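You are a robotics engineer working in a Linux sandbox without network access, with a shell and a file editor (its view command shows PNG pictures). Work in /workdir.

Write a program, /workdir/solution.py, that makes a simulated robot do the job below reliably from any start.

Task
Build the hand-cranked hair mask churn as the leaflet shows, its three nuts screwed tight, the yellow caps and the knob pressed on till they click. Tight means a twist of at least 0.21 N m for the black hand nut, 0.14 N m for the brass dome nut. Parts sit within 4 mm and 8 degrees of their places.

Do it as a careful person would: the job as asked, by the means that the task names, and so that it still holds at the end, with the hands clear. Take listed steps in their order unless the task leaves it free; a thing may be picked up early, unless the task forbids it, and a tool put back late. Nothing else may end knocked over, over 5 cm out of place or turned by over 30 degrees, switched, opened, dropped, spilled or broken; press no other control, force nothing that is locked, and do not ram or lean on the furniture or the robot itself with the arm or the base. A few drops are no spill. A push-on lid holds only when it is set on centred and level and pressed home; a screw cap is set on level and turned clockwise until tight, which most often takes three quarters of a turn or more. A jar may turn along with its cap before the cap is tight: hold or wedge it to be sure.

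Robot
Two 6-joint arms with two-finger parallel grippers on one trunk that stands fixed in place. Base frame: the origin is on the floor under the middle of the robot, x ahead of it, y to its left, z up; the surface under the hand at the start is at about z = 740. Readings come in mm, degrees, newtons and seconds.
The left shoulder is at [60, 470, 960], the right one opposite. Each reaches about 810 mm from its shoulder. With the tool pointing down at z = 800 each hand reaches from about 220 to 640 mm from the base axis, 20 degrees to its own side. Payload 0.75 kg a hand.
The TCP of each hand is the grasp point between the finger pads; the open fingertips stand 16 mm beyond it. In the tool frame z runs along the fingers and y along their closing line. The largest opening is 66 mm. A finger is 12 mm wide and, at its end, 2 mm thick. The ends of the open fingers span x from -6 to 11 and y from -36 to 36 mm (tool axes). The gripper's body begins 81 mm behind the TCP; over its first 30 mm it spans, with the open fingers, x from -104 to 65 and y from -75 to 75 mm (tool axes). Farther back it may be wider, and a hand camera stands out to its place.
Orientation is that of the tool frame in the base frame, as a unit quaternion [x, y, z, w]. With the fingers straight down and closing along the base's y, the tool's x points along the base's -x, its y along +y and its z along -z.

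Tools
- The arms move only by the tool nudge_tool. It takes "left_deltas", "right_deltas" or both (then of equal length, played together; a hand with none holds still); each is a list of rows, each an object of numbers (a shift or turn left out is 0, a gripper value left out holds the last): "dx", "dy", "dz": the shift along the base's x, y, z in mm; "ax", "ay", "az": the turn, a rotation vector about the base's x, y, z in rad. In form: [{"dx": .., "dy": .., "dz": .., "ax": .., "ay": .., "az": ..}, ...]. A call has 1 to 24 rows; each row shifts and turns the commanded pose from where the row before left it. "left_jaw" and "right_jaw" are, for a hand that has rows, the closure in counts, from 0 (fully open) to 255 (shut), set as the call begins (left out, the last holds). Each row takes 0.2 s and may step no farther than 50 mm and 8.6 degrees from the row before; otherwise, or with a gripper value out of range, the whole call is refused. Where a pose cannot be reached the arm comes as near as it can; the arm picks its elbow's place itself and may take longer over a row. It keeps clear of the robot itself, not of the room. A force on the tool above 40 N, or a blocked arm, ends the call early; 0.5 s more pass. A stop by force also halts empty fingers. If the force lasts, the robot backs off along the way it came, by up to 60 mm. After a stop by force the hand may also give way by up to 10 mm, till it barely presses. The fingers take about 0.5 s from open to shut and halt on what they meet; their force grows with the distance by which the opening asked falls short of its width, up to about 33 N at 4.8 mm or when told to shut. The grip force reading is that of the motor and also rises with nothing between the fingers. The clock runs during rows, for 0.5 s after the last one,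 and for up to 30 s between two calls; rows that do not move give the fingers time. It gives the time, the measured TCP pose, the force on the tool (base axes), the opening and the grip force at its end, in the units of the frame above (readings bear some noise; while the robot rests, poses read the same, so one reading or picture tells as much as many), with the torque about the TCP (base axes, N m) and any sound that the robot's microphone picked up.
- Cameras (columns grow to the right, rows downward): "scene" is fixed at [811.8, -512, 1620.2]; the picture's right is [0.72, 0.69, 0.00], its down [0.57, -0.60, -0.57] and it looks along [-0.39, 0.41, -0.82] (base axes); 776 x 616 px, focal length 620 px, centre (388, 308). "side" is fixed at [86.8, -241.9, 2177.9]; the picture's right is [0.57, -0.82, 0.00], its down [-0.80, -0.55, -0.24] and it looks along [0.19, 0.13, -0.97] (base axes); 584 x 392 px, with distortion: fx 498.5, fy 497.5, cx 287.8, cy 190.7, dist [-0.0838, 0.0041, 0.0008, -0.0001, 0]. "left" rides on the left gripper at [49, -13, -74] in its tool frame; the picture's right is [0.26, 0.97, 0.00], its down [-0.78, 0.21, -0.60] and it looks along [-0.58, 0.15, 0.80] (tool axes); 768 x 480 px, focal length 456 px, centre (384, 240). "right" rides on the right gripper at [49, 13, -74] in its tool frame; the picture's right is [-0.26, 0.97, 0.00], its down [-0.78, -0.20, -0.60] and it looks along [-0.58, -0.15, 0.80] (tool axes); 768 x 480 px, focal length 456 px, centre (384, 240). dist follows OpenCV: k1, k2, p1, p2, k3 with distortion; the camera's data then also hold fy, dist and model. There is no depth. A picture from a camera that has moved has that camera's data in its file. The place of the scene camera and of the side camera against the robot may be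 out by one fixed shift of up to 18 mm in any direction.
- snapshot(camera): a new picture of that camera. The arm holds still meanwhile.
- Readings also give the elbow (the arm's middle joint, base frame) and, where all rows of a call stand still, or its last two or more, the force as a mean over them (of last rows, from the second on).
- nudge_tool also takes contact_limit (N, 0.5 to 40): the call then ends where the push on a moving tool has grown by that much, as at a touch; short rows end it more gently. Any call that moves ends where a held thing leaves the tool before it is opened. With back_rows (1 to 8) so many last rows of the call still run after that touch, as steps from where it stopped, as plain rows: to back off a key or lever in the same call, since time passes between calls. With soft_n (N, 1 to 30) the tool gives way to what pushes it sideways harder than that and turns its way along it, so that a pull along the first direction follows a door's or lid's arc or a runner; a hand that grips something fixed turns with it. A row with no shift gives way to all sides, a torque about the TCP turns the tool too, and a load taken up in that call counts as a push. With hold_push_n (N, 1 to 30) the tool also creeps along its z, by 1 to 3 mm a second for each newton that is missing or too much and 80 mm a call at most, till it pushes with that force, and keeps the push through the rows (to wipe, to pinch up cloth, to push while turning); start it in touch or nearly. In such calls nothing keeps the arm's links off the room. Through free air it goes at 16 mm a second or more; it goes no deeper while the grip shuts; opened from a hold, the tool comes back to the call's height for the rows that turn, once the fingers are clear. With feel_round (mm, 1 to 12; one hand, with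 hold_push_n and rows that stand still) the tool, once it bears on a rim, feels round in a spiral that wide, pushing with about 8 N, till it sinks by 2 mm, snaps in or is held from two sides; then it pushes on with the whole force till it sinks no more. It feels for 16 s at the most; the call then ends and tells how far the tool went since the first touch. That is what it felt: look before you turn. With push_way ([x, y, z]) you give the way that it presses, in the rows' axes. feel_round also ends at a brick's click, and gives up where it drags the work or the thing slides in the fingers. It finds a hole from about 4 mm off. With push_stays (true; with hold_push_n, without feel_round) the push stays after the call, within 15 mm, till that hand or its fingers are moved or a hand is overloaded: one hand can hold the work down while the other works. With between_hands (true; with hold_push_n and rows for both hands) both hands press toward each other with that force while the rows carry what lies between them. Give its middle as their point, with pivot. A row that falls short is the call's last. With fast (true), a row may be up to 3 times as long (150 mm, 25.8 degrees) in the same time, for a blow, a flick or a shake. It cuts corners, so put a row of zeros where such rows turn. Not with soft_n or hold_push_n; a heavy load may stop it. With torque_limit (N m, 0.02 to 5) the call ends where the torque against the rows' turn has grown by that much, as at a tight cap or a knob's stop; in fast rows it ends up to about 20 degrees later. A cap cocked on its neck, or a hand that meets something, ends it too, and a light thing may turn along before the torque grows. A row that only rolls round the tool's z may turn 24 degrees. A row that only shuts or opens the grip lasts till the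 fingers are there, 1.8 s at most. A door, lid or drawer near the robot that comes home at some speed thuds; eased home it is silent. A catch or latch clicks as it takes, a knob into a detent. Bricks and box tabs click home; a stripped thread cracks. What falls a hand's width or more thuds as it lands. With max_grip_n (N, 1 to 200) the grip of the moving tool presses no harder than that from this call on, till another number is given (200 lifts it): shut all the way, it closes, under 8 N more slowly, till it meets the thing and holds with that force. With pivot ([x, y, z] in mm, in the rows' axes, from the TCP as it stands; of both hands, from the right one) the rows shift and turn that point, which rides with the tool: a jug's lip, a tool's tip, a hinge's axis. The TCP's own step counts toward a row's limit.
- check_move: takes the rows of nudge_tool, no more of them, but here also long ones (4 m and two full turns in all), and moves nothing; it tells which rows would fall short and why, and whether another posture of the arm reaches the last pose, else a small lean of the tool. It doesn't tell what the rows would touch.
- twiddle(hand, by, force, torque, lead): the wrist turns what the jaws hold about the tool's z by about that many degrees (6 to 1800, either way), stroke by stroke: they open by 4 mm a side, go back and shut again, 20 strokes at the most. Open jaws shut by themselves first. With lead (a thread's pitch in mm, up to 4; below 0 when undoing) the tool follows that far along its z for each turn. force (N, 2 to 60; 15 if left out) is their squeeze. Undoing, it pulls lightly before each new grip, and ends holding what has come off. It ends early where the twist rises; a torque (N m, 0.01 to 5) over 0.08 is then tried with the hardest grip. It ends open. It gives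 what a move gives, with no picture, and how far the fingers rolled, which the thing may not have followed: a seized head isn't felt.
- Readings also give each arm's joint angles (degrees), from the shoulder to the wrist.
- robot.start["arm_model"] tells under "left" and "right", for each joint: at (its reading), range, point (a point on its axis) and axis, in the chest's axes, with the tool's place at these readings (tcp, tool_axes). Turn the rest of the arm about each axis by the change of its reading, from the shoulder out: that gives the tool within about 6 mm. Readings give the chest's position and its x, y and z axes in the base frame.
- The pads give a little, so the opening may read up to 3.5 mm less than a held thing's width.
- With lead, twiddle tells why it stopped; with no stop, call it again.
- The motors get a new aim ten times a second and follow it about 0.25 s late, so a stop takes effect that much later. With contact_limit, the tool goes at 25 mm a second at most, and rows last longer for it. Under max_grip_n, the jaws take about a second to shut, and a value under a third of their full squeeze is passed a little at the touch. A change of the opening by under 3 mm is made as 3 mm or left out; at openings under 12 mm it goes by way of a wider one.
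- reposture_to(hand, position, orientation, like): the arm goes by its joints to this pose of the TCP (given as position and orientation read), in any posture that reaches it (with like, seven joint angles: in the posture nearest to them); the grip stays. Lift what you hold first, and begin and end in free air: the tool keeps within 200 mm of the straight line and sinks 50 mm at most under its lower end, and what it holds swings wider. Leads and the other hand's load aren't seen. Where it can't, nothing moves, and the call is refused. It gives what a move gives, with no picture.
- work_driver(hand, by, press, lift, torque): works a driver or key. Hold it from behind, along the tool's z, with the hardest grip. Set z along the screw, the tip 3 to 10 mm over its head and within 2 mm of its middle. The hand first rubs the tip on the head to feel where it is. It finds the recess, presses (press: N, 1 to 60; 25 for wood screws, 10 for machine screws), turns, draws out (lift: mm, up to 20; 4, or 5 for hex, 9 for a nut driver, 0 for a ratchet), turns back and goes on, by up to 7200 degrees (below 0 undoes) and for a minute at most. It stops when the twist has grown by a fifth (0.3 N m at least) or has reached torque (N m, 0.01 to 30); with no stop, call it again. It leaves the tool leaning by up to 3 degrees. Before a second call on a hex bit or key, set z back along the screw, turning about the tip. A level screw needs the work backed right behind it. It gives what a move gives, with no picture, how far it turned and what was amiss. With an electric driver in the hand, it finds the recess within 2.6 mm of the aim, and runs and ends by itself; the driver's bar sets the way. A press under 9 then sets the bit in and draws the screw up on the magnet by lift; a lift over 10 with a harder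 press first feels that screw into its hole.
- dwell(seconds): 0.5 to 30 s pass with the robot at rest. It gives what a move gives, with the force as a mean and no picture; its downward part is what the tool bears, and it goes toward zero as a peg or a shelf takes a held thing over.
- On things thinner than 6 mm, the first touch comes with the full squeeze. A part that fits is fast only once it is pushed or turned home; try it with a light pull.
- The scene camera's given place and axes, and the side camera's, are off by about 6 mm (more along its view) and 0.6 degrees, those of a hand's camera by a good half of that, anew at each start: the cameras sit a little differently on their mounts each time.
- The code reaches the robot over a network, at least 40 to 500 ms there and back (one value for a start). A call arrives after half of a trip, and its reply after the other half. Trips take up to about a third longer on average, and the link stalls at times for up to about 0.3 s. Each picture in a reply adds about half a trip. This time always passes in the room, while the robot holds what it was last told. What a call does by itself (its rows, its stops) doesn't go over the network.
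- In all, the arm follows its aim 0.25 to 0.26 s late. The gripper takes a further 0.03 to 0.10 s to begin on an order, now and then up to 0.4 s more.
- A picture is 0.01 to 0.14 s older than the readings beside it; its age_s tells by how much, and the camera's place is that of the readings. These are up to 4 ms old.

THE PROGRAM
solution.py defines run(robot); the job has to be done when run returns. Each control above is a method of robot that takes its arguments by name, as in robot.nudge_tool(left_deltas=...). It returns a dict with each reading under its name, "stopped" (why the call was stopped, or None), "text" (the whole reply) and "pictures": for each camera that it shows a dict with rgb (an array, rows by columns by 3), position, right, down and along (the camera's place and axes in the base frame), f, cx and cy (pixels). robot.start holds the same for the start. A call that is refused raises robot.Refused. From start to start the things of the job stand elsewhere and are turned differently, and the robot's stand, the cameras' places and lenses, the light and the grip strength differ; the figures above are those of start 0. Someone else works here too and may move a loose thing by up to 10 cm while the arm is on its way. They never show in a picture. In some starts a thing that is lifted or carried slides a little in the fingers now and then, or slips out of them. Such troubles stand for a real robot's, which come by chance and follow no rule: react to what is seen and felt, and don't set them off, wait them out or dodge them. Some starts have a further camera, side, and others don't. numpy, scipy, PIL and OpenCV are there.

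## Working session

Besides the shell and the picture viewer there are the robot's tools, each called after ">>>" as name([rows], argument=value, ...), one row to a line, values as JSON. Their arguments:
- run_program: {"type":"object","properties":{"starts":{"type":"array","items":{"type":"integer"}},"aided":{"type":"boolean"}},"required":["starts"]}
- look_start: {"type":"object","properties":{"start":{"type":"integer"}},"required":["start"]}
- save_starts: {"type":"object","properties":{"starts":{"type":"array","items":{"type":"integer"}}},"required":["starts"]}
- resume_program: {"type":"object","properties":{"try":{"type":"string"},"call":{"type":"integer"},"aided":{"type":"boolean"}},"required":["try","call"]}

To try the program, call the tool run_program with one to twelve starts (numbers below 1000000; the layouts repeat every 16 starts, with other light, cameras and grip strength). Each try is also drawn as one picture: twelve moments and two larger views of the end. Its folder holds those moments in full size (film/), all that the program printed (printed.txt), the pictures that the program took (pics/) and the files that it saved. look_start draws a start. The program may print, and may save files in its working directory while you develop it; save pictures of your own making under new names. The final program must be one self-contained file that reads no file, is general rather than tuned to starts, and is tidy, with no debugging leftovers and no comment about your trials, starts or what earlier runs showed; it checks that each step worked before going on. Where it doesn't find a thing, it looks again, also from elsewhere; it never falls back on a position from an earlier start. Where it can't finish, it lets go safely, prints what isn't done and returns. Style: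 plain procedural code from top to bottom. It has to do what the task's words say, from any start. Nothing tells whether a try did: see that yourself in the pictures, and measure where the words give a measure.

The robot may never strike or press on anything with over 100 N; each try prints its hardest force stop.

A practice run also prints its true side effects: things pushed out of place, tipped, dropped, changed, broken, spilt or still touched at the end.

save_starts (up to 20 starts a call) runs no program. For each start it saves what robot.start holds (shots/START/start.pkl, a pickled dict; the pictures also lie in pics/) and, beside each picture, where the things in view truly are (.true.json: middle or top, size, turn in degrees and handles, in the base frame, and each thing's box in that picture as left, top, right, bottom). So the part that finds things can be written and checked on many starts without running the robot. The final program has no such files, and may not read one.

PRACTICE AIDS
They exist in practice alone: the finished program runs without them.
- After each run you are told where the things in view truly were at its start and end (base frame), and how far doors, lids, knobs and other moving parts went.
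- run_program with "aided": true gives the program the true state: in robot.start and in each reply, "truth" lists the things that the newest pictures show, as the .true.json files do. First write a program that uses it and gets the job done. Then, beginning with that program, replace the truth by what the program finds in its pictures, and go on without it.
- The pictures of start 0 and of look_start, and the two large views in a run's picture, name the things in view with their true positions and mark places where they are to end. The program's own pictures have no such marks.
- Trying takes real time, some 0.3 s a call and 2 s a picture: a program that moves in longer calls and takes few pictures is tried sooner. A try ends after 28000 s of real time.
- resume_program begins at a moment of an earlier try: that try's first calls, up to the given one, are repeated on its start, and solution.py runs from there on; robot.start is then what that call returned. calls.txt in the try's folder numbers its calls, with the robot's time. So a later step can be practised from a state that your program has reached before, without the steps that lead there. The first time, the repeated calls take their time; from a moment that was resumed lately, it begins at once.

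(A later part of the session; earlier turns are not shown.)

View /tmp/a.png

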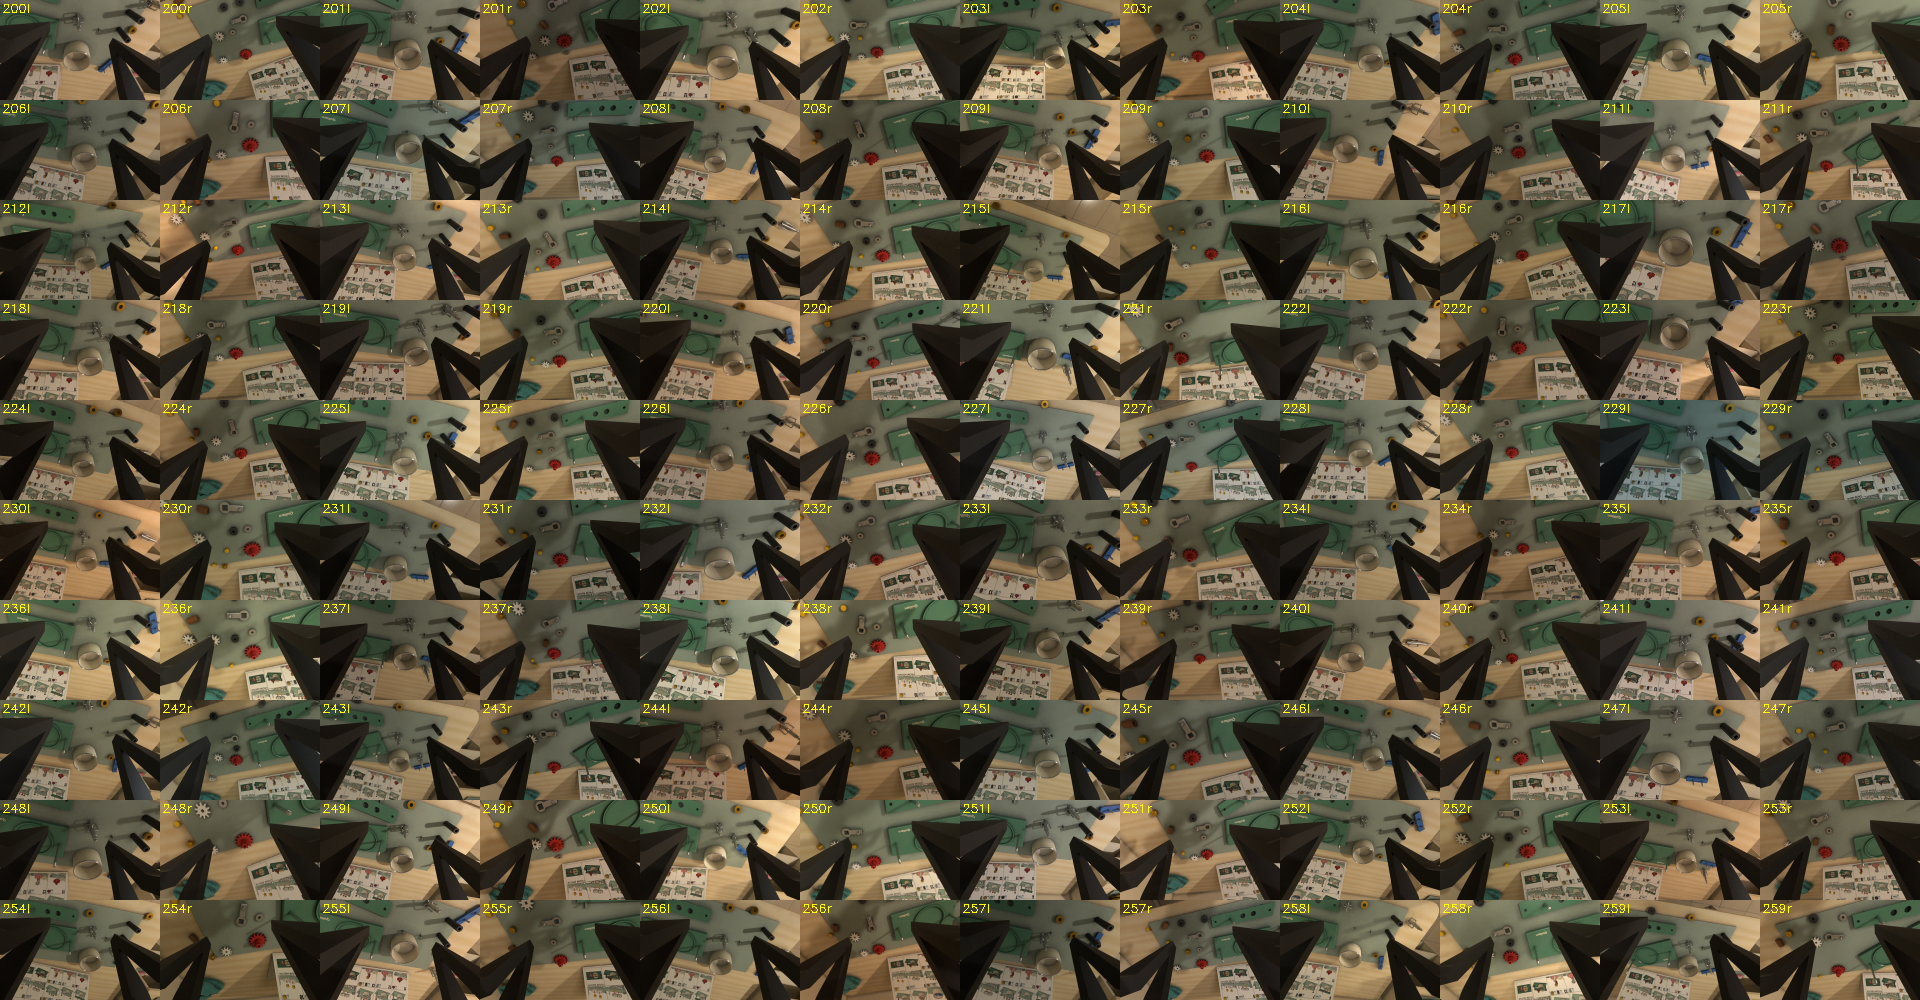

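```bash
cd /workdir; wc -l src/*.py; cat src/s6*.py
```

```text
    96 src/s1_geometry.py
   127 src/s2_shapes.py
   199 src/s3_pictures.py
   269 src/s4_arms.py
    46 src/s5_survey.py
   284 src/s6_finding.py
   286 src/s7_planning.py
   382 src/s8_handling.py
   102 src/s9_building.py
   377 src/sa_steps.py
    39 src/sb_main.py
  2207 total
# ---------------------------------------------------------------- finding the parts

# A colour is log(red / green), log(green / blue) and log(brightness / the picture's median), each with its spread.
COLOURS = dict(mat=((0, .23, 0), (.06, .07, .6)), green=((-.29, .33, -.3), (.1, .09, .6)), blue=((-.3, -.27, -.3), (.16, .17, .7)),
               red=((1.15, .26, -.7), (.35, .2, .8)), yellow=((.31, 1.4, -.2), (.1, .3, .6)), brass=((.35, 1.2, -.5), (.12, .35, .7)),
               brown=((.55, .6, -.6), (.13, .17, .6)), black=((.05, .15, -1.1), (.09, .15, .35)),
               white=((.09, .17, .4), (.04, .05, .3)), cream=((.11, .23, 0), (.04, .08, .6)), steel=((.07, .22, 0), (.1, .12, .8)))
CAPS = ('cap', 'knob', 'dome nut')
CELL = 4.
GRID = np.stack(np.meshgrid(np.arange(200, 760, CELL), np.arange(-700, 640, CELL), indexing='ij'), -1)


def coloured(view, colour):
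    """How well each pixel has a colour; steel has to show edges that cross as well."""
    if colour not in view:
        logs = np.log(view['image'] + 6)
        grey = logs.mean(2)
        tint = np.dstack([logs[..., :2] - logs[..., 1:] - arms[view['hand']]['cast'], grey - np.median(grey[view['free']])])
        mean, spread = np.float32(COLOURS[colour])
        likeness = np.exp(-.5 * (((tint - mean) / spread) ** 2).sum(2))
        if colour == 'steel':
            corners = cv2.cornerMinEigenVal(cv2.GaussianBlur(grey, (0, 0), 1), 13)
            likeness = np.minimum(2.5 * cv2.GaussianBlur(likeness, (0, 0), 3), 1) * corners / (corners + 6e-4)
        view[colour] = np.float16(likeness)
    return np.float32(view[colour])


def measure_cast(hand, views):
    """Finds a camera's colour cast from the mat."""
    logs = np.log(np.vstack([view['image'][view['free']][::50] for view in views]) + 6)
    tints, cast = logs[:, :2] - logs[:, 1:] - COLOURS['mat'][0][:2], np.zeros(2)
    for width in (.1, .07, .05, .04):
        cast = np.median(tints[norm(tints - cast) < width], 0)
    arms[hand]['cast'] = np.float32(cast)


def floor(points):
    """The height of the mat or the table under some points."""
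    if 'mat' not in things:
        return np.full(np.shape(points)[:-1], MAT)
    mat = things['mat']
    inside = np.abs((points[..., :2] - mat['T'][:2, 3]) @ mat['T'][:2, :2]) < mat['skin'][:, :2].max(0) - .7
    return np.where(inside.all(-1), MAT, TABLE)


def on_table(points):
    """Which points lie on the part of the table that is round the mat and in front of the leaflet."""
    x, y = np.moveaxis(points[..., :2] - things['mat']['T'][:2, 3], -1, 0)
    return (x > -210) & (x < np.where(np.abs(y) < 290, 180, 230)) & (y > -600) & (y < 520)


def on_ribs(points):
    """Which points lie over the two ribs of the mat that carry the bridge."""
    if 'mat' not in things:
        return False
    u, v, _ = apply(inverse(things['mat']['T']), points).T
    return (np.abs(np.abs(u) - 90) < 4) & (np.abs(v - 103) < 29)


def settled(part, R, xy):
    """A part with its middle over xy, turned by R and lowered onto what lies beneath."""
    T = pose(R, np.r_[xy[:2], 0] - R @ part['middle'])
    skin = apply(T, part['skin'])
    ground = TABLE if part['name'] == 'mat' else floor(skin) + 8 * (part['name'] == 'bridge') * on_ribs(skin)
    return dict(part, T=shifted(T, UP * (ground - skin[:, 2]).max()))


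def attitudes(part):
    """The ways in which a part can rest on level ground."""
    found = []
    for tilt in part['rests'] + part['falls'] * part.get('fallen', False):
        period = 360 if tilt % 180 else 360 / part['teeth'] if 'teeth' in part else part['period']
        count = int(period * DEG * min(part['size'], 150) / 5) + 1
        found += [rot_z(k * period * DEG / count) @ rot_y(tilt * DEG) @ rot_z(spin * DEG)
                  for k in range(count) for spin in (part['spins'] if tilt % 180 else (0,))]
    return found


def slopes(part, xy):
    """The tilts that the mat's edge may give a part near xy."""
    found = [np.eye(3)]
    if 'mat' in things and part['size'] < 60:
        mat = things['mat']
        local = (xy - mat['T'][:2, 3]) @ mat['T'][:2, :2]
        beyond = np.abs(local) - mat['skin'][:, :2].max(0)
        axis = np.argmax(beyond)
        if abs(beyond[axis]) < part['size']:
            along = np.cross(UP, mat['T'][:3, axis] * np.sign(local[axis]))
            found += [turn(along * share * min(8 / part['size'], .6)) for share in (.6, 1.1)]
    return found


def uncovered(view, parts):
    """The pixels of a view that neither the fingers nor some parts cover."""
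    free = np.uint8(view['free'])
    for part in parts:
        for s in part['solids']:
            if 'outline' in s and part['name'] != 'mat':
                points = apply(part['T'], at_levels(s['outline'].get('corners', s['outline']['p'][::3]), s['z0'], s['z1']))
                if ((points - view['T'][:3, 3]) @ view['T'][:3, 2]).min() > 10:
                    hull = cv2.convexHull(np.int32(project(view, points)))
                    cv2.polylines(cv2.fillConvexPoly(free, hull, 0), [hull], True, 0, 11)
    return free


def top_view(views, colour, height, others):
    """How well the views agree on a colour at each cell of the grid, at a height above the floor."""
    points = np.dstack([GRID, floor(GRID) + height])
    total, weights = 0, .05
    for view in views:
        uv = np.float32(project(view, points))
        weight = (300 / norm(points - view['T'][:3, 3])) ** 4 * cv2.remap(uncovered(view, others), uv, None, cv2.INTER_NEAREST)
        total = total + weight * cv2.remap(cv2.blur(coloured(view, colour), (5, 5)), uv, None, cv2.INTER_LINEAR)
        weights = weights + weight
    return np.float32(total / weights)


def stencil(part, R):
    """A filter that answers where a part's footprint stands out from its surroundings."""
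    corners = (part['skin'] - part['middle']) @ R.T
    half = int(norm(corners[:, :2]).max() / CELL) + 4
    inside = np.zeros((2 * half + 1,) * 2, np.float32)
    cv2.fillConvexPoly(inside, cv2.convexHull(np.int32(np.round(corners[:, 1::-1] / CELL + half))), 1)
    around = cv2.dilate(inside, np.ones((7, 7))) - inside
    return inside / inside.sum() - .7 * around / around.sum()


def candidates(views, part, others, count, allowed):
    """The likeliest places of a kind of part, each with the attitudes that suit it."""
    height = {'mat': 0, 'base': 16, 'bridge': 16, 'big gear': 12, 'bar': 11, 'paddle': 20, 'crank': 8, 'pot': 10}.get(part['name'], part['height'] * .6)
    evidence = top_view(views, part['colour'], height, others)
    ways = attitudes(part)
    scores = np.array([cv2.filter2D(evidence, -1, stencil(part, R), borderType=cv2.BORDER_CONSTANT) for R in ways])
    best = scores.max(0) * allowed
    found = []
    while len(found) < count and best.max() > max(.02, .2 * scores.max()):
        i, j = np.unravel_index(best.argmax(), best.shape)
        near = scores[:, max(i - 2, 0):i + 3, max(j - 2, 0):j + 3].max((1, 2))
        margin = .97 if part['size'] > 100 else .6
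        found.append((GRID[i, j], [R for R, score in zip(ways, near) if score >= margin * best[i, j]]))
        best[norm(GRID - GRID[i, j]) < max(20, .7 * part['size'])] = 0
    return found


def glide(views, part, others, reach):
    """Shifts a part over the table, by up to reach, to where its outline lies best on edges; gives it with that score."""
    steps = np.arange(-reach, reach + .1, 1.5)
    shifts = np.stack(np.meshgrid(steps, steps, [0.]), -1).reshape(-1, 3)
    total, count = 0, 20
    for view in views:
        line = outline(view, part, others)
        pick = slice(None, None, len(line['uv']) // 120 + 1)
        k = np.round(np.arctan2(line['n'][pick, 1], line['n'][pick, 0]) * 8 / np.pi).astype(int) % 8
        uv = line['uv'][pick, None] + project(view, middle(part) + shifts) - project(view, middle(part))
        uv = np.clip(uv + .5, 0, np.array(view['free'].shape[::-1]) - 1).astype(int)
        total, count = total + edge_maps(view)[k[:, None], uv[..., 1], uv[..., 0]].sum(0, float), count + len(k)
    return total.max() / count, dict(part, T=shifted(part['T'], shifts[total.argmax()]))


def best_views(views, point, count):
    def rank(view):
        return norm(point - view['T'][:3, 3]) / (.01 + in_picture(view, project(view, point + 15 * np.r_[np.eye(3), -np.eye(3)])).mean() ** 3)
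    return [view for view in sorted(views, key=rank)[:count] if in_picture(view, project(view, point[None]))[0]]


def colour_share(views, part, others):
    """How much of a part's outline has the part's colour on its inside."""
    values = [0.]
    for view in views:
        line = outline(view, part, others)
        pick = line['contour'] & ~np.array([s['steel'] for s in part['solids']])[line['solid']]
        uv = (line['uv'] - 2.5 * line['n'] + .5)[pick].astype(int)
        values += list(coloured(view, part['colour'])[uv[:, 1], uv[:, 0]])
    return np.mean(values)


def refined(views, part, others, spread, reaches=FINE):
    motion, share, count, _ = fit(views, [part], middle(part), spread, others, reaches=reaches)
    return dict(moved(part, motion), share=share * (count > 15))


def best_tooth(views, part, others):
    """A gear turned by whole teeth so that its square fits the views best."""
    turns = np.arange(0, part['period'], 360 / part['teeth']) * DEG
    fits = [refined(views, dict(part, T=part['T'] @ at(0, 0, 0, a)), others, [1, 1, .3, .01, .01, .03], (1.2,)) for a in turns]
    return max(fits, key=lambda guess: guess['share'])


def hollowness(view, part, others):
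    """How clearly a view shows the dark mouth of a hole in the underside of a part; below 0 where it shows a plain face."""
    wall, eye = part['solids'][0], view['T'][:3, 3]
    facing = unit(part['T'][:3, 3] - eye) @ part['T'][:3, 2]
    if facing < .3:
        return 0
    ring, inner = np.c_[circle(1)['p'], np.zeros(24)], wall['holes'][0]['r']
    T = refined([view], part, others, [1.5, 1.5, 1, .01, .01, .01], (3, 2, 1.5))['T']
    points = apply(T, np.vstack([ring * inner * .45, ring * (inner + wall['outline']['r']) / 2]))
    uv = project(view, points)
    if not in_picture(view, uv).all() or any(hidden(o['solids'], *(apply(inverse(o['T']), p) for p in (points, eye))).any() for o in others):
        return 0
    grey = np.log(view['image'][uv[:, 1].astype(int), uv[:, 0].astype(int)].mean(1) + 6)
    return facing * np.clip(np.median(grey[24:]) - np.median(grey[:24]) - .14, -.14, .4)


def turned_over(part):
    return dict(part, T=part['T'] @ twist(np.array([0, 0, 0, np.pi, 0, 0]), part['middle']))


def wrong_way_round(views, part, others):
    """How much the views speak for a cap-like part having its hole at the other end."""
    if part['name'] not in CAPS:
        return 0
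    return sum(hollowness(view, turned_over(part), others) - hollowness(view, part, others) for view in views)


def identify(views, part, xy, ways, others):
    """The pose near xy in which a kind of part fits the views best."""
    many = best_views(views, np.r_[xy, MAT + 10], 8)
    views, fallen = many[:6 if part['size'] > 100 else 4], part.get('fallen', False)
    if len(views) < 2:
        return dict(part, score=0)
    tilts = slopes(part, xy)
    reach = 36 if part['name'] == 'pot' else 15 if fallen or part['name'] in ('base', 'bridge', 'paddle') else 9
    guesses = sorted((glide(views[:3], settled(part, tilt @ R, xy), others, reach) for R in ways for tilt in tilts),
                     key=lambda guess: -guess[0])
    give = .12 if len(tilts) > 1 or fallen else .01
    spread = [4, 4, .3 + 10 * give, give, give, .1]
    fits = [refined(views, settled(guess, guess['T'][:3, :3], middle(guess)), others, spread, (7, 5)[:2 * fallen] + FINE)
            for _, guess in guesses[:4 + 8 * fallen]]
    best = max(fits, key=lambda guess: guess['share'])
    if 'teeth' in part:
        best = best_tooth(views, best, others)
    score = best['share'] * min(1, colour_share(views, best, others) / .3)
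    reversal = wrong_way_round(many, best, others) if score > .4 else 0
    if reversal > 0:
        best = refined(views, turned_over(best), others, spread)
    return dict(best, score=score, unsure=part['name'] in CAPS and abs(reversal) < .3)


def find(views, part, others, count=1, within=True):
    """Up to count parts of a kind that the views show apart from the others, the best first."""
    allowed = within & on_table(GRID)
    for other in others:
        if other['name'] != 'mat':
            corners = cv2.convexHull(np.int32((apply(other['T'], other['skin'])[:, 1::-1] - GRID[0, 0, ::-1]) / CELL + .5))
            allowed = allowed & (cv2.fillConvexPoly(np.zeros(allowed.shape, np.uint8), corners, 1) == 0)
    tries = count + (4 if part['colour'] == 'steel' else 2 if part['size'] < 100 else 1)
    fits = [identify(views, part, xy, ways, others) for xy, ways in candidates(views, part, others, tries, allowed)]
    found = []
    for guess in sorted(fits, key=lambda guess: -guess['score']):
        if guess['score'] > .1 and all(norm(middle(guess) - middle(other)) > 18 for other in found):
            found.append(guess)
    return found


def find_mat(views):
    """Finds the mat, and with it a first calibration of both arms."""
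    places = candidates(views, KINDS['mat'], [], 1, True)
    if not places:
        raise Trouble('the mat is nowhere to be seen')
    xy, ways = places[0]
    mat = settled(KINDS['mat'], ways[len(ways) // 2], xy)
    masks = [cv2.morphologyEx(cv2.blur(coloured(view, 'mat'), (3, 3)), cv2.MORPH_CLOSE, np.ones((41, 41))) for view in views]
    calibrate([dict(view, image=cv2.merge([100 + 100 * mask] * 3)) for view, mask in zip(views, masks)], [mat],
              (50, 40, 30, 25, 20, 16, 12, 9, 7, 5))
    for view in views:
        aim_view(view)
    calibrate(views, [mat], (5, 4, 3))
    return mat


def find_all(views, names):
    """Enters the parts of some kinds in things, the clearest first."""
    for least in (.55, .4):
        wanted = [KINDS[name] for name in names if len(of_kind(name)) < KINDS[name]['count']]
        fits = [guess for part in wanted for guess in find(views, part, list(things.values()), part['count'] - len(of_kind(part['name'])))]
        for guess in sorted(fits, key=lambda guess: -guess['score']):
            count = len(of_kind(guess['name']))
            if guess['score'] > least and count < guess['count'] and all(norm(middle(guess) - middle(p)) > 18 or p['size'] > 100 for p in things.values()):
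                things[guess['name'] + ' 2' * count] = guess


def of_kind(name):
    return [part for part in things.values() if part['name'] == name]
```

```bash
cd /workdir; cat src/s8*.py
```

```text
# ---------------------------------------------------------------- looking round

# Points to look at, for the left hand and mirrored for the right, each with the tool's yaw in degrees.
SURVEY = ((330, 430, 15), (330, 270, 15), (330, 100, 15), (450, 20, -20), (500, 0, 100), (560, 120, 50), (570, 280, 15),
          (570, 440, 15), (440, 360, -50), (430, 230, 110))


def views_of(hand, sights, distance, least=0):
    views = []
    for point, yaw in sights:
        T = sighting(hand, point, yaw, distance, least)
        if T is not None:
            travel(hand, T, jaw=66)
            views.append(look(hand))
    return views


def table_sights(hand, yaw_by=0):
    return [(np.array([x, y * SIDE[hand], MAT]), yaw + yaw_by) for x, y, yaw in SURVEY]


def survey():
    """Looks the table over with both hands, calibrates them and finds the parts."""
    views = []
    for hand in SIDE:
        park(hand)
    for hand in SIDE:
        own = views_of(hand, table_sights(hand), 320)
        park(hand)
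        measure_mount(hand, own)
        for view in own:
            aim_view(view)
            mask_fingers(view, 66)
        measure_cast(hand, own)
        views += own
    things['mat'] = find_mat(views)
    for names in (('base', 'bridge'), ('pot', 'bar', 'big gear', 'sleeve'), ('knob', 'bush', 'cap', 'dome nut', 'nut', 'gear')):
        find_all(views, names)
        calibrate(views, [part for part in things.values() if lean(part['T']) < DEG], (6, 5, 4, 3, 2, 2, 1.5))
    find_all(views, ('crank', 'paddle', 'collar'))
    for hand, arm in arms.items():
        arm['T'] = tool_at(hand, arm['q'])
    for key in [name + ' 2' * k for name, part in KINDS.items() for k in range(part['count'])]:
        if key not in things:
            search(key, things['mat']['T'][:3, 3])
    things['base']['seat'] = np.eye(4)


def rounds_of_views(point):
    """Ever more views: first round a point, then of the whole table, then of the whole table from other sides."""
    ring = [(point + [x, y, 0], yaw) for x, y, yaw in ((0, 0, 15), (-70, 0, 60), (0, 70, -30), (70, 0, 40), (0, -70, 0))]
    views = []
    for sights in ([ring, ring], map(table_sights, SIDE), [table_sights(hand, 35) for hand in SIDE]):
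        for hand, own in zip(SIDE, sights):
            views += views_of(hand, [sight for sight in own if sight[0][1] * SIDE[hand] > -110], 290)
            park(hand)
        yield views


def search(key, near):
    """Finds a loose part anew; one that was placed on the churn and shows nowhere else is taken to be there still."""
    part = dict(KINDS[key.removesuffix(' 2')], fallen=True)
    for views in rounds_of_views(np.r_[near[:2], MAT]):
        found = find(views, part, apart(key))
        if found and found[0]['score'] > .42:
            things[key] = found[0]
            return
    if things.get(key, {}).get('placed'):
        things[key]['lost'] = False
        return
    raise Trouble(f'the {key} is nowhere to be seen')


def search_churn():
    """Finds the base anew, with all that is built on it."""
    T, loose = things['base']['T'], [part for key, part in things.items() if key not in built()]
    for views in rounds_of_views(T[:3, 3]):
        for guess in find(views, KINDS['base'], loose, within=norm(GRID - T[:2, 3]) < 150):
            start = at(*guess['T'][:2, 3], MAT, heading(T) + wrap(heading(guess['T']) - heading(T), np.pi)) @ inverse(T)
            motion, share, _, _ = fit(best_views(views, middle(guess), 4), [things[key] for key in built()], T[:3, 3],
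                                      [5, 5, .5, .002, .002, .05], loose, start, (12, *CLOSE))
            if share > .4:
                move_churn(motion)
                things['base']['lost'] = False
                return
    raise Trouble('the churn is nowhere to be seen')


# ---------------------------------------------------------------- handling

# How far the parts that are free to move in their seats may have shifted and turned there.
PLAY = {'bar': [1.5, 1.5, .1, .003, .003, .04], 'paddle': [1, 1, .1, .012, .012, .05], 'gear': [.7, .7, .1, .01, .01, .07],
        'cap': [.7, .7, .1, .01, .01, .01], 'big gear': [.4, .4, .1, .01, .01, .07], 'crank': [.6, .6, .4, .025, .025, .06],
        'knob': [1.5, 1.5, 1, .03, .03, .01]}
# The crank may have swung round far, and so may the bar about one of its pins.
SWINGS = {'crank': [at(0, 0, 0, a * DEG) for a in range(-36, 37, 6)],
          'bar': [at(0, x * a * DEG, 0, a * DEG) for a in range(-16, 17, 4) for x in (-20, 20)]}


def built():
    return [key for key, part in things.items() if part.get('seat') is not None]


def seated(key, seat):
    """The pose of a part in the middle of a seat, turned as it is. The crank's arm weighs it down to one side."""
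    place = things['base']['T'] @ seat
    sag = 0 if key != 'crank' else 3 if 'dome nut' in built() else 7
    droop = twist(np.array([0, 0, 0, 0, sag * DEG, 0]), np.array([12, 0, 0]))
    return place @ at(0, 0, 0, heading(inverse(place) @ things[key]['T'])) @ droop


def snap(key):
    things[key]['T'] = seated(key, things[key]['seat'])


def move_churn(motion):
    for key, part in things.items():
        if key in built() or part.get('placed'):
            things[key] = moved(part, motion)


def check_churn(view, again=False):
    """Fits the firm parts of the churn, as one, to a view; again means that a view from close by was fitted just before."""
    T = things['base']['T']
    if not again:
        move_churn(at(*T[:2, 3], MAT, heading(T)) @ inverse(T))
    firm = [key for key in built() if things[key]['name'] not in PLAY]
    tries = [([.5, .5, .5, .001, .001, .002], CLOSE[2:])] if again else [([1.5, 1.5, 1.2, .003, .003, .007], CLOSE),
                                                                         ([7, 7, 1.2, .003, .003, .04], (30, 22, 16, 12, *CLOSE))]
    for spread, reaches in tries:
        motion, share, count, _ = fit([view], [things[key] for key in firm], view['tool'][:3, 3], spread,
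                                      [part for key, part in things.items() if key not in firm], reaches=reaches)
        if count > 25 and share > .42:
            move_churn(motion)
            return True
    return False


def need_churn(view):
    if not check_churn(view):
        things['base']['lost'] = True
        raise Trouble('the churn is not where it was')


def check_part(views, key, spread, lifts=(0,), swings=()):
    """Fits one part to close views, also trying it higher up by lifts and moved by swings; tells whether it is about where it was."""
    part, others = things[key], apart(key)
    guesses = [part] + [glide(views, moved(part, at(0, 0, lift)), others, 2 * spread[0])[1] for lift in lifts]
    guesses += [dict(part, T=part['T'] @ swing) for swing in swings]
    fits = [refined(views, guess, others, spread, CLOSE) for guess in guesses]
    best = max(fits, key=lambda guess: guess['share'] + (.07 if swings else .03) * (guess is fits[0]))
    if best['share'] > .35:
        things[key] = best
    return best['share'] > .35


def check_play(view, key):
    """Fits a built part to a view if it is free to move in its seat; tells whether it is there."""
    name = things[key]['name']
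    if name == 'crank':
        snap(key)
    return name not in PLAY or check_part([view], key, PLAY[name], swings=SWINGS.get(name, ()))


def check_ends(key):
    """Looks from close by, and from several sides, which end of a cap-like part has the hole."""
    point, reversal = middle(things[key]), 0
    hand = 'left' if point[1] > 0 else 'right'
    park(other(hand))
    for yaw in (15, 75, -45, 135):
        for view in views_of(hand, [(point, yaw)] if abs(reversal) < .12 else [], 170):
            if check_part([view], key, [3, 3, .7, .05, .05, .05]):
                reversal += wrong_way_round([view], things[key], apart(key))
    things[key] = dict(turned_over(things[key]) if reversal > 0 else things[key], unsure=False)


def check_grip(view):
    """Fits the held part to a view of its hand; it may have slid down between the pads, swung or spun."""
    arm = arms[view['hand']]
    part, own, pads = things[arm['held']], [dict(view, T=arm['mount'])], np.array([3., 0, 10])
    down, axis = -view['tool'][2, :3] * [1, 0, 1], arm['grip'][:3, 2]
    spins = (-.2, -.1, 0, .1, .2) if part['period'] else (0,)
    slight = [(slide, 0, 0) for slide in np.arange(-3, min(25, part['height']), 3)]
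    slight += [(slide, swing, spin) for slide in (-2, 3) for swing in np.linspace(-.3, .3, 7) for spin in spins]
    wide = [(0, swing, spin) for swing in np.linspace(-.9, .9, 13) for spin in spins]
    motion, share, count, _ = fit(own, [dict(part, T=arm['grip'])], pads, [1.5, .5, 1.2, .01, .02, .03], reaches=CLOSE[1:])
    best = share * count / (count + 10), motion @ arm['grip']
    for slips, least in ((slight, .4), (wide, .55)):
        for slide, swing, spin in slips:
            grip = twist(np.r_[slide * down, spin * axis + [0, swing, 0]], pads) @ arm['grip']
            motion, share, count, _ = fit(own, [dict(part, T=grip)], pads, [3, .5, 2.5, .01, .05, .06], reaches=(18, 13, *CLOSE))
            best = max(best, (share * count / (count + 10) - .045 - .004 * abs(slide), motion @ grip), key=lambda guess: guess[0])
        motion, share, _, _ = fit(own, [dict(part, T=best[1])], pads, [1, .5, 1, .01, .015, .02], reaches=CLOSE[2:])
        if share > least:
            arm['grip'] = motion @ best[1]
            break
    part['T'] = view['tool'] @ arm['grip']
    return share > least


def close_in(hand, T, width):
    """Brings the fingers, opened to a width, down round what is to be gripped with the tool at T."""
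    if norm((T - arms[hand]['T'])[:3, 3]) > 12:
        travel(hand, shifted(T, UP * 22), jaw=width)
    line_up(hand, shifted(T, UP * 9), -UP, np.zeros(3), 1.8, 1)
    nudge(hand, UP * (T[2, 3] - arms[hand]['T'][2, 3]), pace=4)


def pick(key, hand, grasp):
    arm, part = arms[hand], things[key]
    park(other(hand))
    failed_grips.append(part['T'] @ grasp)
    travel(hand, vantage(hand, part['T'] @ grasp, middle(part), part['size']), jaw=66)
    give = .01 + .04 * (lean(part['T']) > DEG)
    view = look(hand)
    part['lost'] = True
    if not check_part([view], key, [3, 3, .7, give, give, .05]):
        raise Trouble(f'the {key} is not where it was')
    if wrong_way_round([view], things[key], apart(key)) > .08:
        things[key] = dict(turned_over(things[key]), lost=False)
        raise Trouble(f'the {key} lies the other way round')
    close_in(hand, things[key]['T'] @ grasp, opening(part['name']))
    set_jaw(hand, 0, max_grip_n=200)
    if abs(arm['width'] + 1 - HOLDS[part['name']][0][4]) > 3.2:
        raise Trouble(f'the {key} is not between the fingers')
    grip = inverse(arm['T']) @ things[key]['T']
    arm.update(held=key, grip=shifted(grip, [0, -apply(grip, grasp[:3, 3])[1], 0]))
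    things[key].update(lost=False, home=things[key]['T'])
    failed_grips.pop()
    nudge(hand, UP * 40, pace=8)


def approach(goal):
    """The side from which a part comes to a goal: along its own axis if that is upright, else from above."""
    return goal[:3, 2] if lean(goal) < 20 * DEG else UP


def height(hand, goal):
    """How far the held part is above a goal."""
    return (held_pose(hand) - goal)[:3, 3] @ approach(goal)


def fitting_points(part):
    """The points of a part that have to meet their goal."""
    return np.array([(-105, 0, 0), (105, 0, 0)] if part['name'] == 'bridge' else [(0, 0, 0)])


def aside(hand, goal):
    points = fitting_points(things[arms[hand]['held']])
    return norm(np.cross(apply(held_pose(hand), points) - apply(goal, points), approach(goal))).max()


def lower(hand, goal, level):
    """Lowers the held part to a level above its goal, step by step while it follows; tells whether it got there."""
    start = arms[hand]['T']
    top = aimed = height(hand, goal)
    while (before := height(hand, goal)) > level + 1.5 and aside(hand, goal) < 6:
        aimed = min(aimed - 2.5, max(level, before - 10))
        go(hand, shifted(start, approach(goal) * (aimed - top)), pace=3.5, rest=1, touching=True)
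        if height(hand, goal) > max(aimed + (5 if arms[hand]['force'][2] > 4 else 9), before - 1.5):
            break
    return height(hand, goal) < level + 2.5 and aside(hand, goal) < 6


def hover(hand, goal, level):
    """Lines the held part up at a level above its goal."""
    grip = arms[hand]['grip']
    points = apply(grip, fitting_points(things[arms[hand]['held']]))
    line_up(hand, shifted(goal, level * approach(goal)) @ inverse(grip), -approach(goal), points, .9, 2)


def let_go(hand):
    """Eases the push off and opens the fingers a little."""
    arm = arms[hand]
    nudge(hand, np.zeros(3))
    for _ in range(5):
        if arm['force'][2] > 6:
            send({hand: [row([0, 0, (arm['force'][2] - 3) / 2.2])]})
    key, arm['held'] = arm['held'], None
    things[key]['T'] = held_pose(hand)
    set_jaw(hand, opening(things[key]['name']))


def free_spots(part, R, hands, tight=False):
    """The pose, turned by R, in which a part is best set down, handy for some hands; none if there is no room.

    It leaves the part room to turn round, unless a tight fit will do.
    """
    H = heights([other for other in things.values() if other is not part])
    level = (H == floor(MAP)) & on_table(MAP)
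    room = np.maximum(*(cv2.distanceTransform(np.uint8(level & (H == z)), cv2.DIST_L2, 3) for z in (MAT, TABLE))) * MAP_CELL
    footprint = (part['skin'] - part['middle']) @ R[:2].T
    if tight:
        hull = cv2.convexHull(np.int32(footprint[:, ::-1] / MAP_CELL + 64.5))
        roomy = cv2.erode(np.uint8(room > 6), cv2.fillConvexPoly(np.zeros((129, 129), np.uint8), hull, 1)) > 0
    else:
        roomy = room > norm(footprint).max() + 5
    if part['name'] == 'bridge' or not roomy.any():
        return []
    around = cv2.distanceTransform(np.uint8(H <= MAT + 1), cv2.DIST_L2, 3) * MAP_CELL
    remote = np.max([norm(MAP - SHOULDER[hand][:2]) for hand in hands], 0)
    cost = (np.maximum(np.abs(remote - 420), 40) + np.maximum(310 - MAP[..., 0], 0) - 1.5 * np.minimum(around, 45) +
            .05 * norm(MAP - middle(part)[:2]) + (H == TABLE) * (15 if R[2, 2] > .5 else 150))
    return [settled(part, R, MAP[roomy][cost[roomy].argmin()])['T']]


def set_down(hand, goal):
    """Stands the held part on the table."""
    key = arms[hand]['held']
    travel(hand, shifted(goal, 25 * UP) @ inverse(arms[hand]['grip']))
    check_grip(look(hand))
    hover(hand, goal, 9)
    lower(hand, goal, -1)
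    let_go(hand)
    things[key] = settled(things[key], goal[:3, :3], middle(things[key]))


def plan_topple(key):
    """The cost, hand and grasp that best take a part that leans on its edge by its faces, and a pose from which it falls flat."""
    part, best = things[key], (np.inf, None, None, None)
    slope = rot_z(np.arctan2(*part['T'][2, 1::-1]))
    rise = part['skin'] @ slope[:, 0]
    R = slope @ rot_z(np.repeat(np.arange(-45, 46, 15), 2) * DEG) @ rot_y(-90 * DEG) @ rot_z(np.tile([90, -90], 7) * DEG)
    G = pose(R, part['skin'][rise > rise.max() - 2].mean(0) - (8 + np.ptp(rise) / 8) * slope[:, 0] - R @ [3, 0, 15])
    tipped = part['T'][:3, :3] @ slope @ rot_y(lean(part['T']) - 45 * DEG) @ slope.T
    H, points = grown(heights(apart(key)), 4), np.vstack([BODY, *finger_corners(CLAW, 30)])
    for hand in SIDE:
        spots = [spot for yaw in range(0, 360, 45) for spot in free_spots(part, rot_z(yaw * DEG) @ tipped, [hand])]
        spots = spots or [settled(part, tipped, middle(part))['T']]
        poses = np.array([part['T'], *(shifted(spot, 10 * UP) for spot in spots)])
        T = np.array([poses[:, None] @ G @ at(0, 0, -back) for back in (0, 45)])
        costs = np.where(headroom(H, T, points) > 0, strain(hand, T), np.inf).max(0)
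        for goal, total in zip(poses[1:], costs[0] + costs[1:]):
            best = min(best, (total.min(), hand, G[total.argmin()], goal), key=lambda plan: plan[0])
    return best


def topple(key):
    """Lays a part that leans on its edge flat."""
    cost, hand, grasp, goal = plan_topple(key)
    if cost < np.inf:
        T = things[key]['T'] @ grasp
        park(other(hand))
        travel(hand, T @ at(0, 0, -45), jaw=30)
        things[key]['lost'] = True
        go(hand, T, pace=8, rest=1)
        set_jaw(hand, 0, max_grip_n=200)
        arms[hand].update(held=key, grip=inverse(grasp))
        nudge(hand, UP * 40, pace=8)
        travel(hand, shifted(goal, 20 * UP) @ grasp)
        go(hand, goal @ grasp, pace=8, rest=1)
        arms[hand]['held'], things[key]['T'] = None, goal
        set_jaw(hand, 30)
        go(hand, goal @ grasp @ at(0, 0, -45), pace=8)


def halts(part, T):
    """The poses in which a part that lies at T may be laid down on its way: upright, or on its side if it is not upright yet.

    The bridge can only be turned round on its ribs.
    """
    if part['name'] == 'bridge':
        return [turned(T, 180)[1:]]
    ways = [rot_z(yaw * DEG) for yaw in range(0, part['period'] or 90, 90)]
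    if lean(T) > 40 * DEG and 90 in part['rests']:
        ways += [rot_z(yaw * DEG) @ rot_y(90 * DEG) @ rot_z(45 * DEG) for yaw in range(0, 360, 90)]
    choices = [(SIDE, False), (['left' if T[1, 3] > 0 else 'right'], False)] + [(SIDE, True)] * int(part['size'] > 30)
    return [turned(spot, part['period']) for choice in choices for R in ways for spot in free_spots(part, R, *choice)]


def plan_fetch(key, start, goals, rise, tilts, most=2):
    """The cheapest way to take a part from start to one of some goals, with at most so many halts: its cost and its legs."""
    direct = plan_grip(key, start, goals, rise, tilts)
    best = direct[0], [direct]
    if most and direct[0] > 6:
        firsts = sorted((plan_grip(key, start, halt, 30) for halt in halts(things[key], start)), key=lambda leg: leg[0])
        for further in range(most):
            for first in firsts:
                if first[0] + 4 + 12 * further < best[0]:
                    cost, legs = plan_fetch(key, first[3], goals, rise, tilts, further)
                    best = min(best, (first[0] + 3 + cost, [first, *legs]), key=lambda plan: plan[0])
    return best
```

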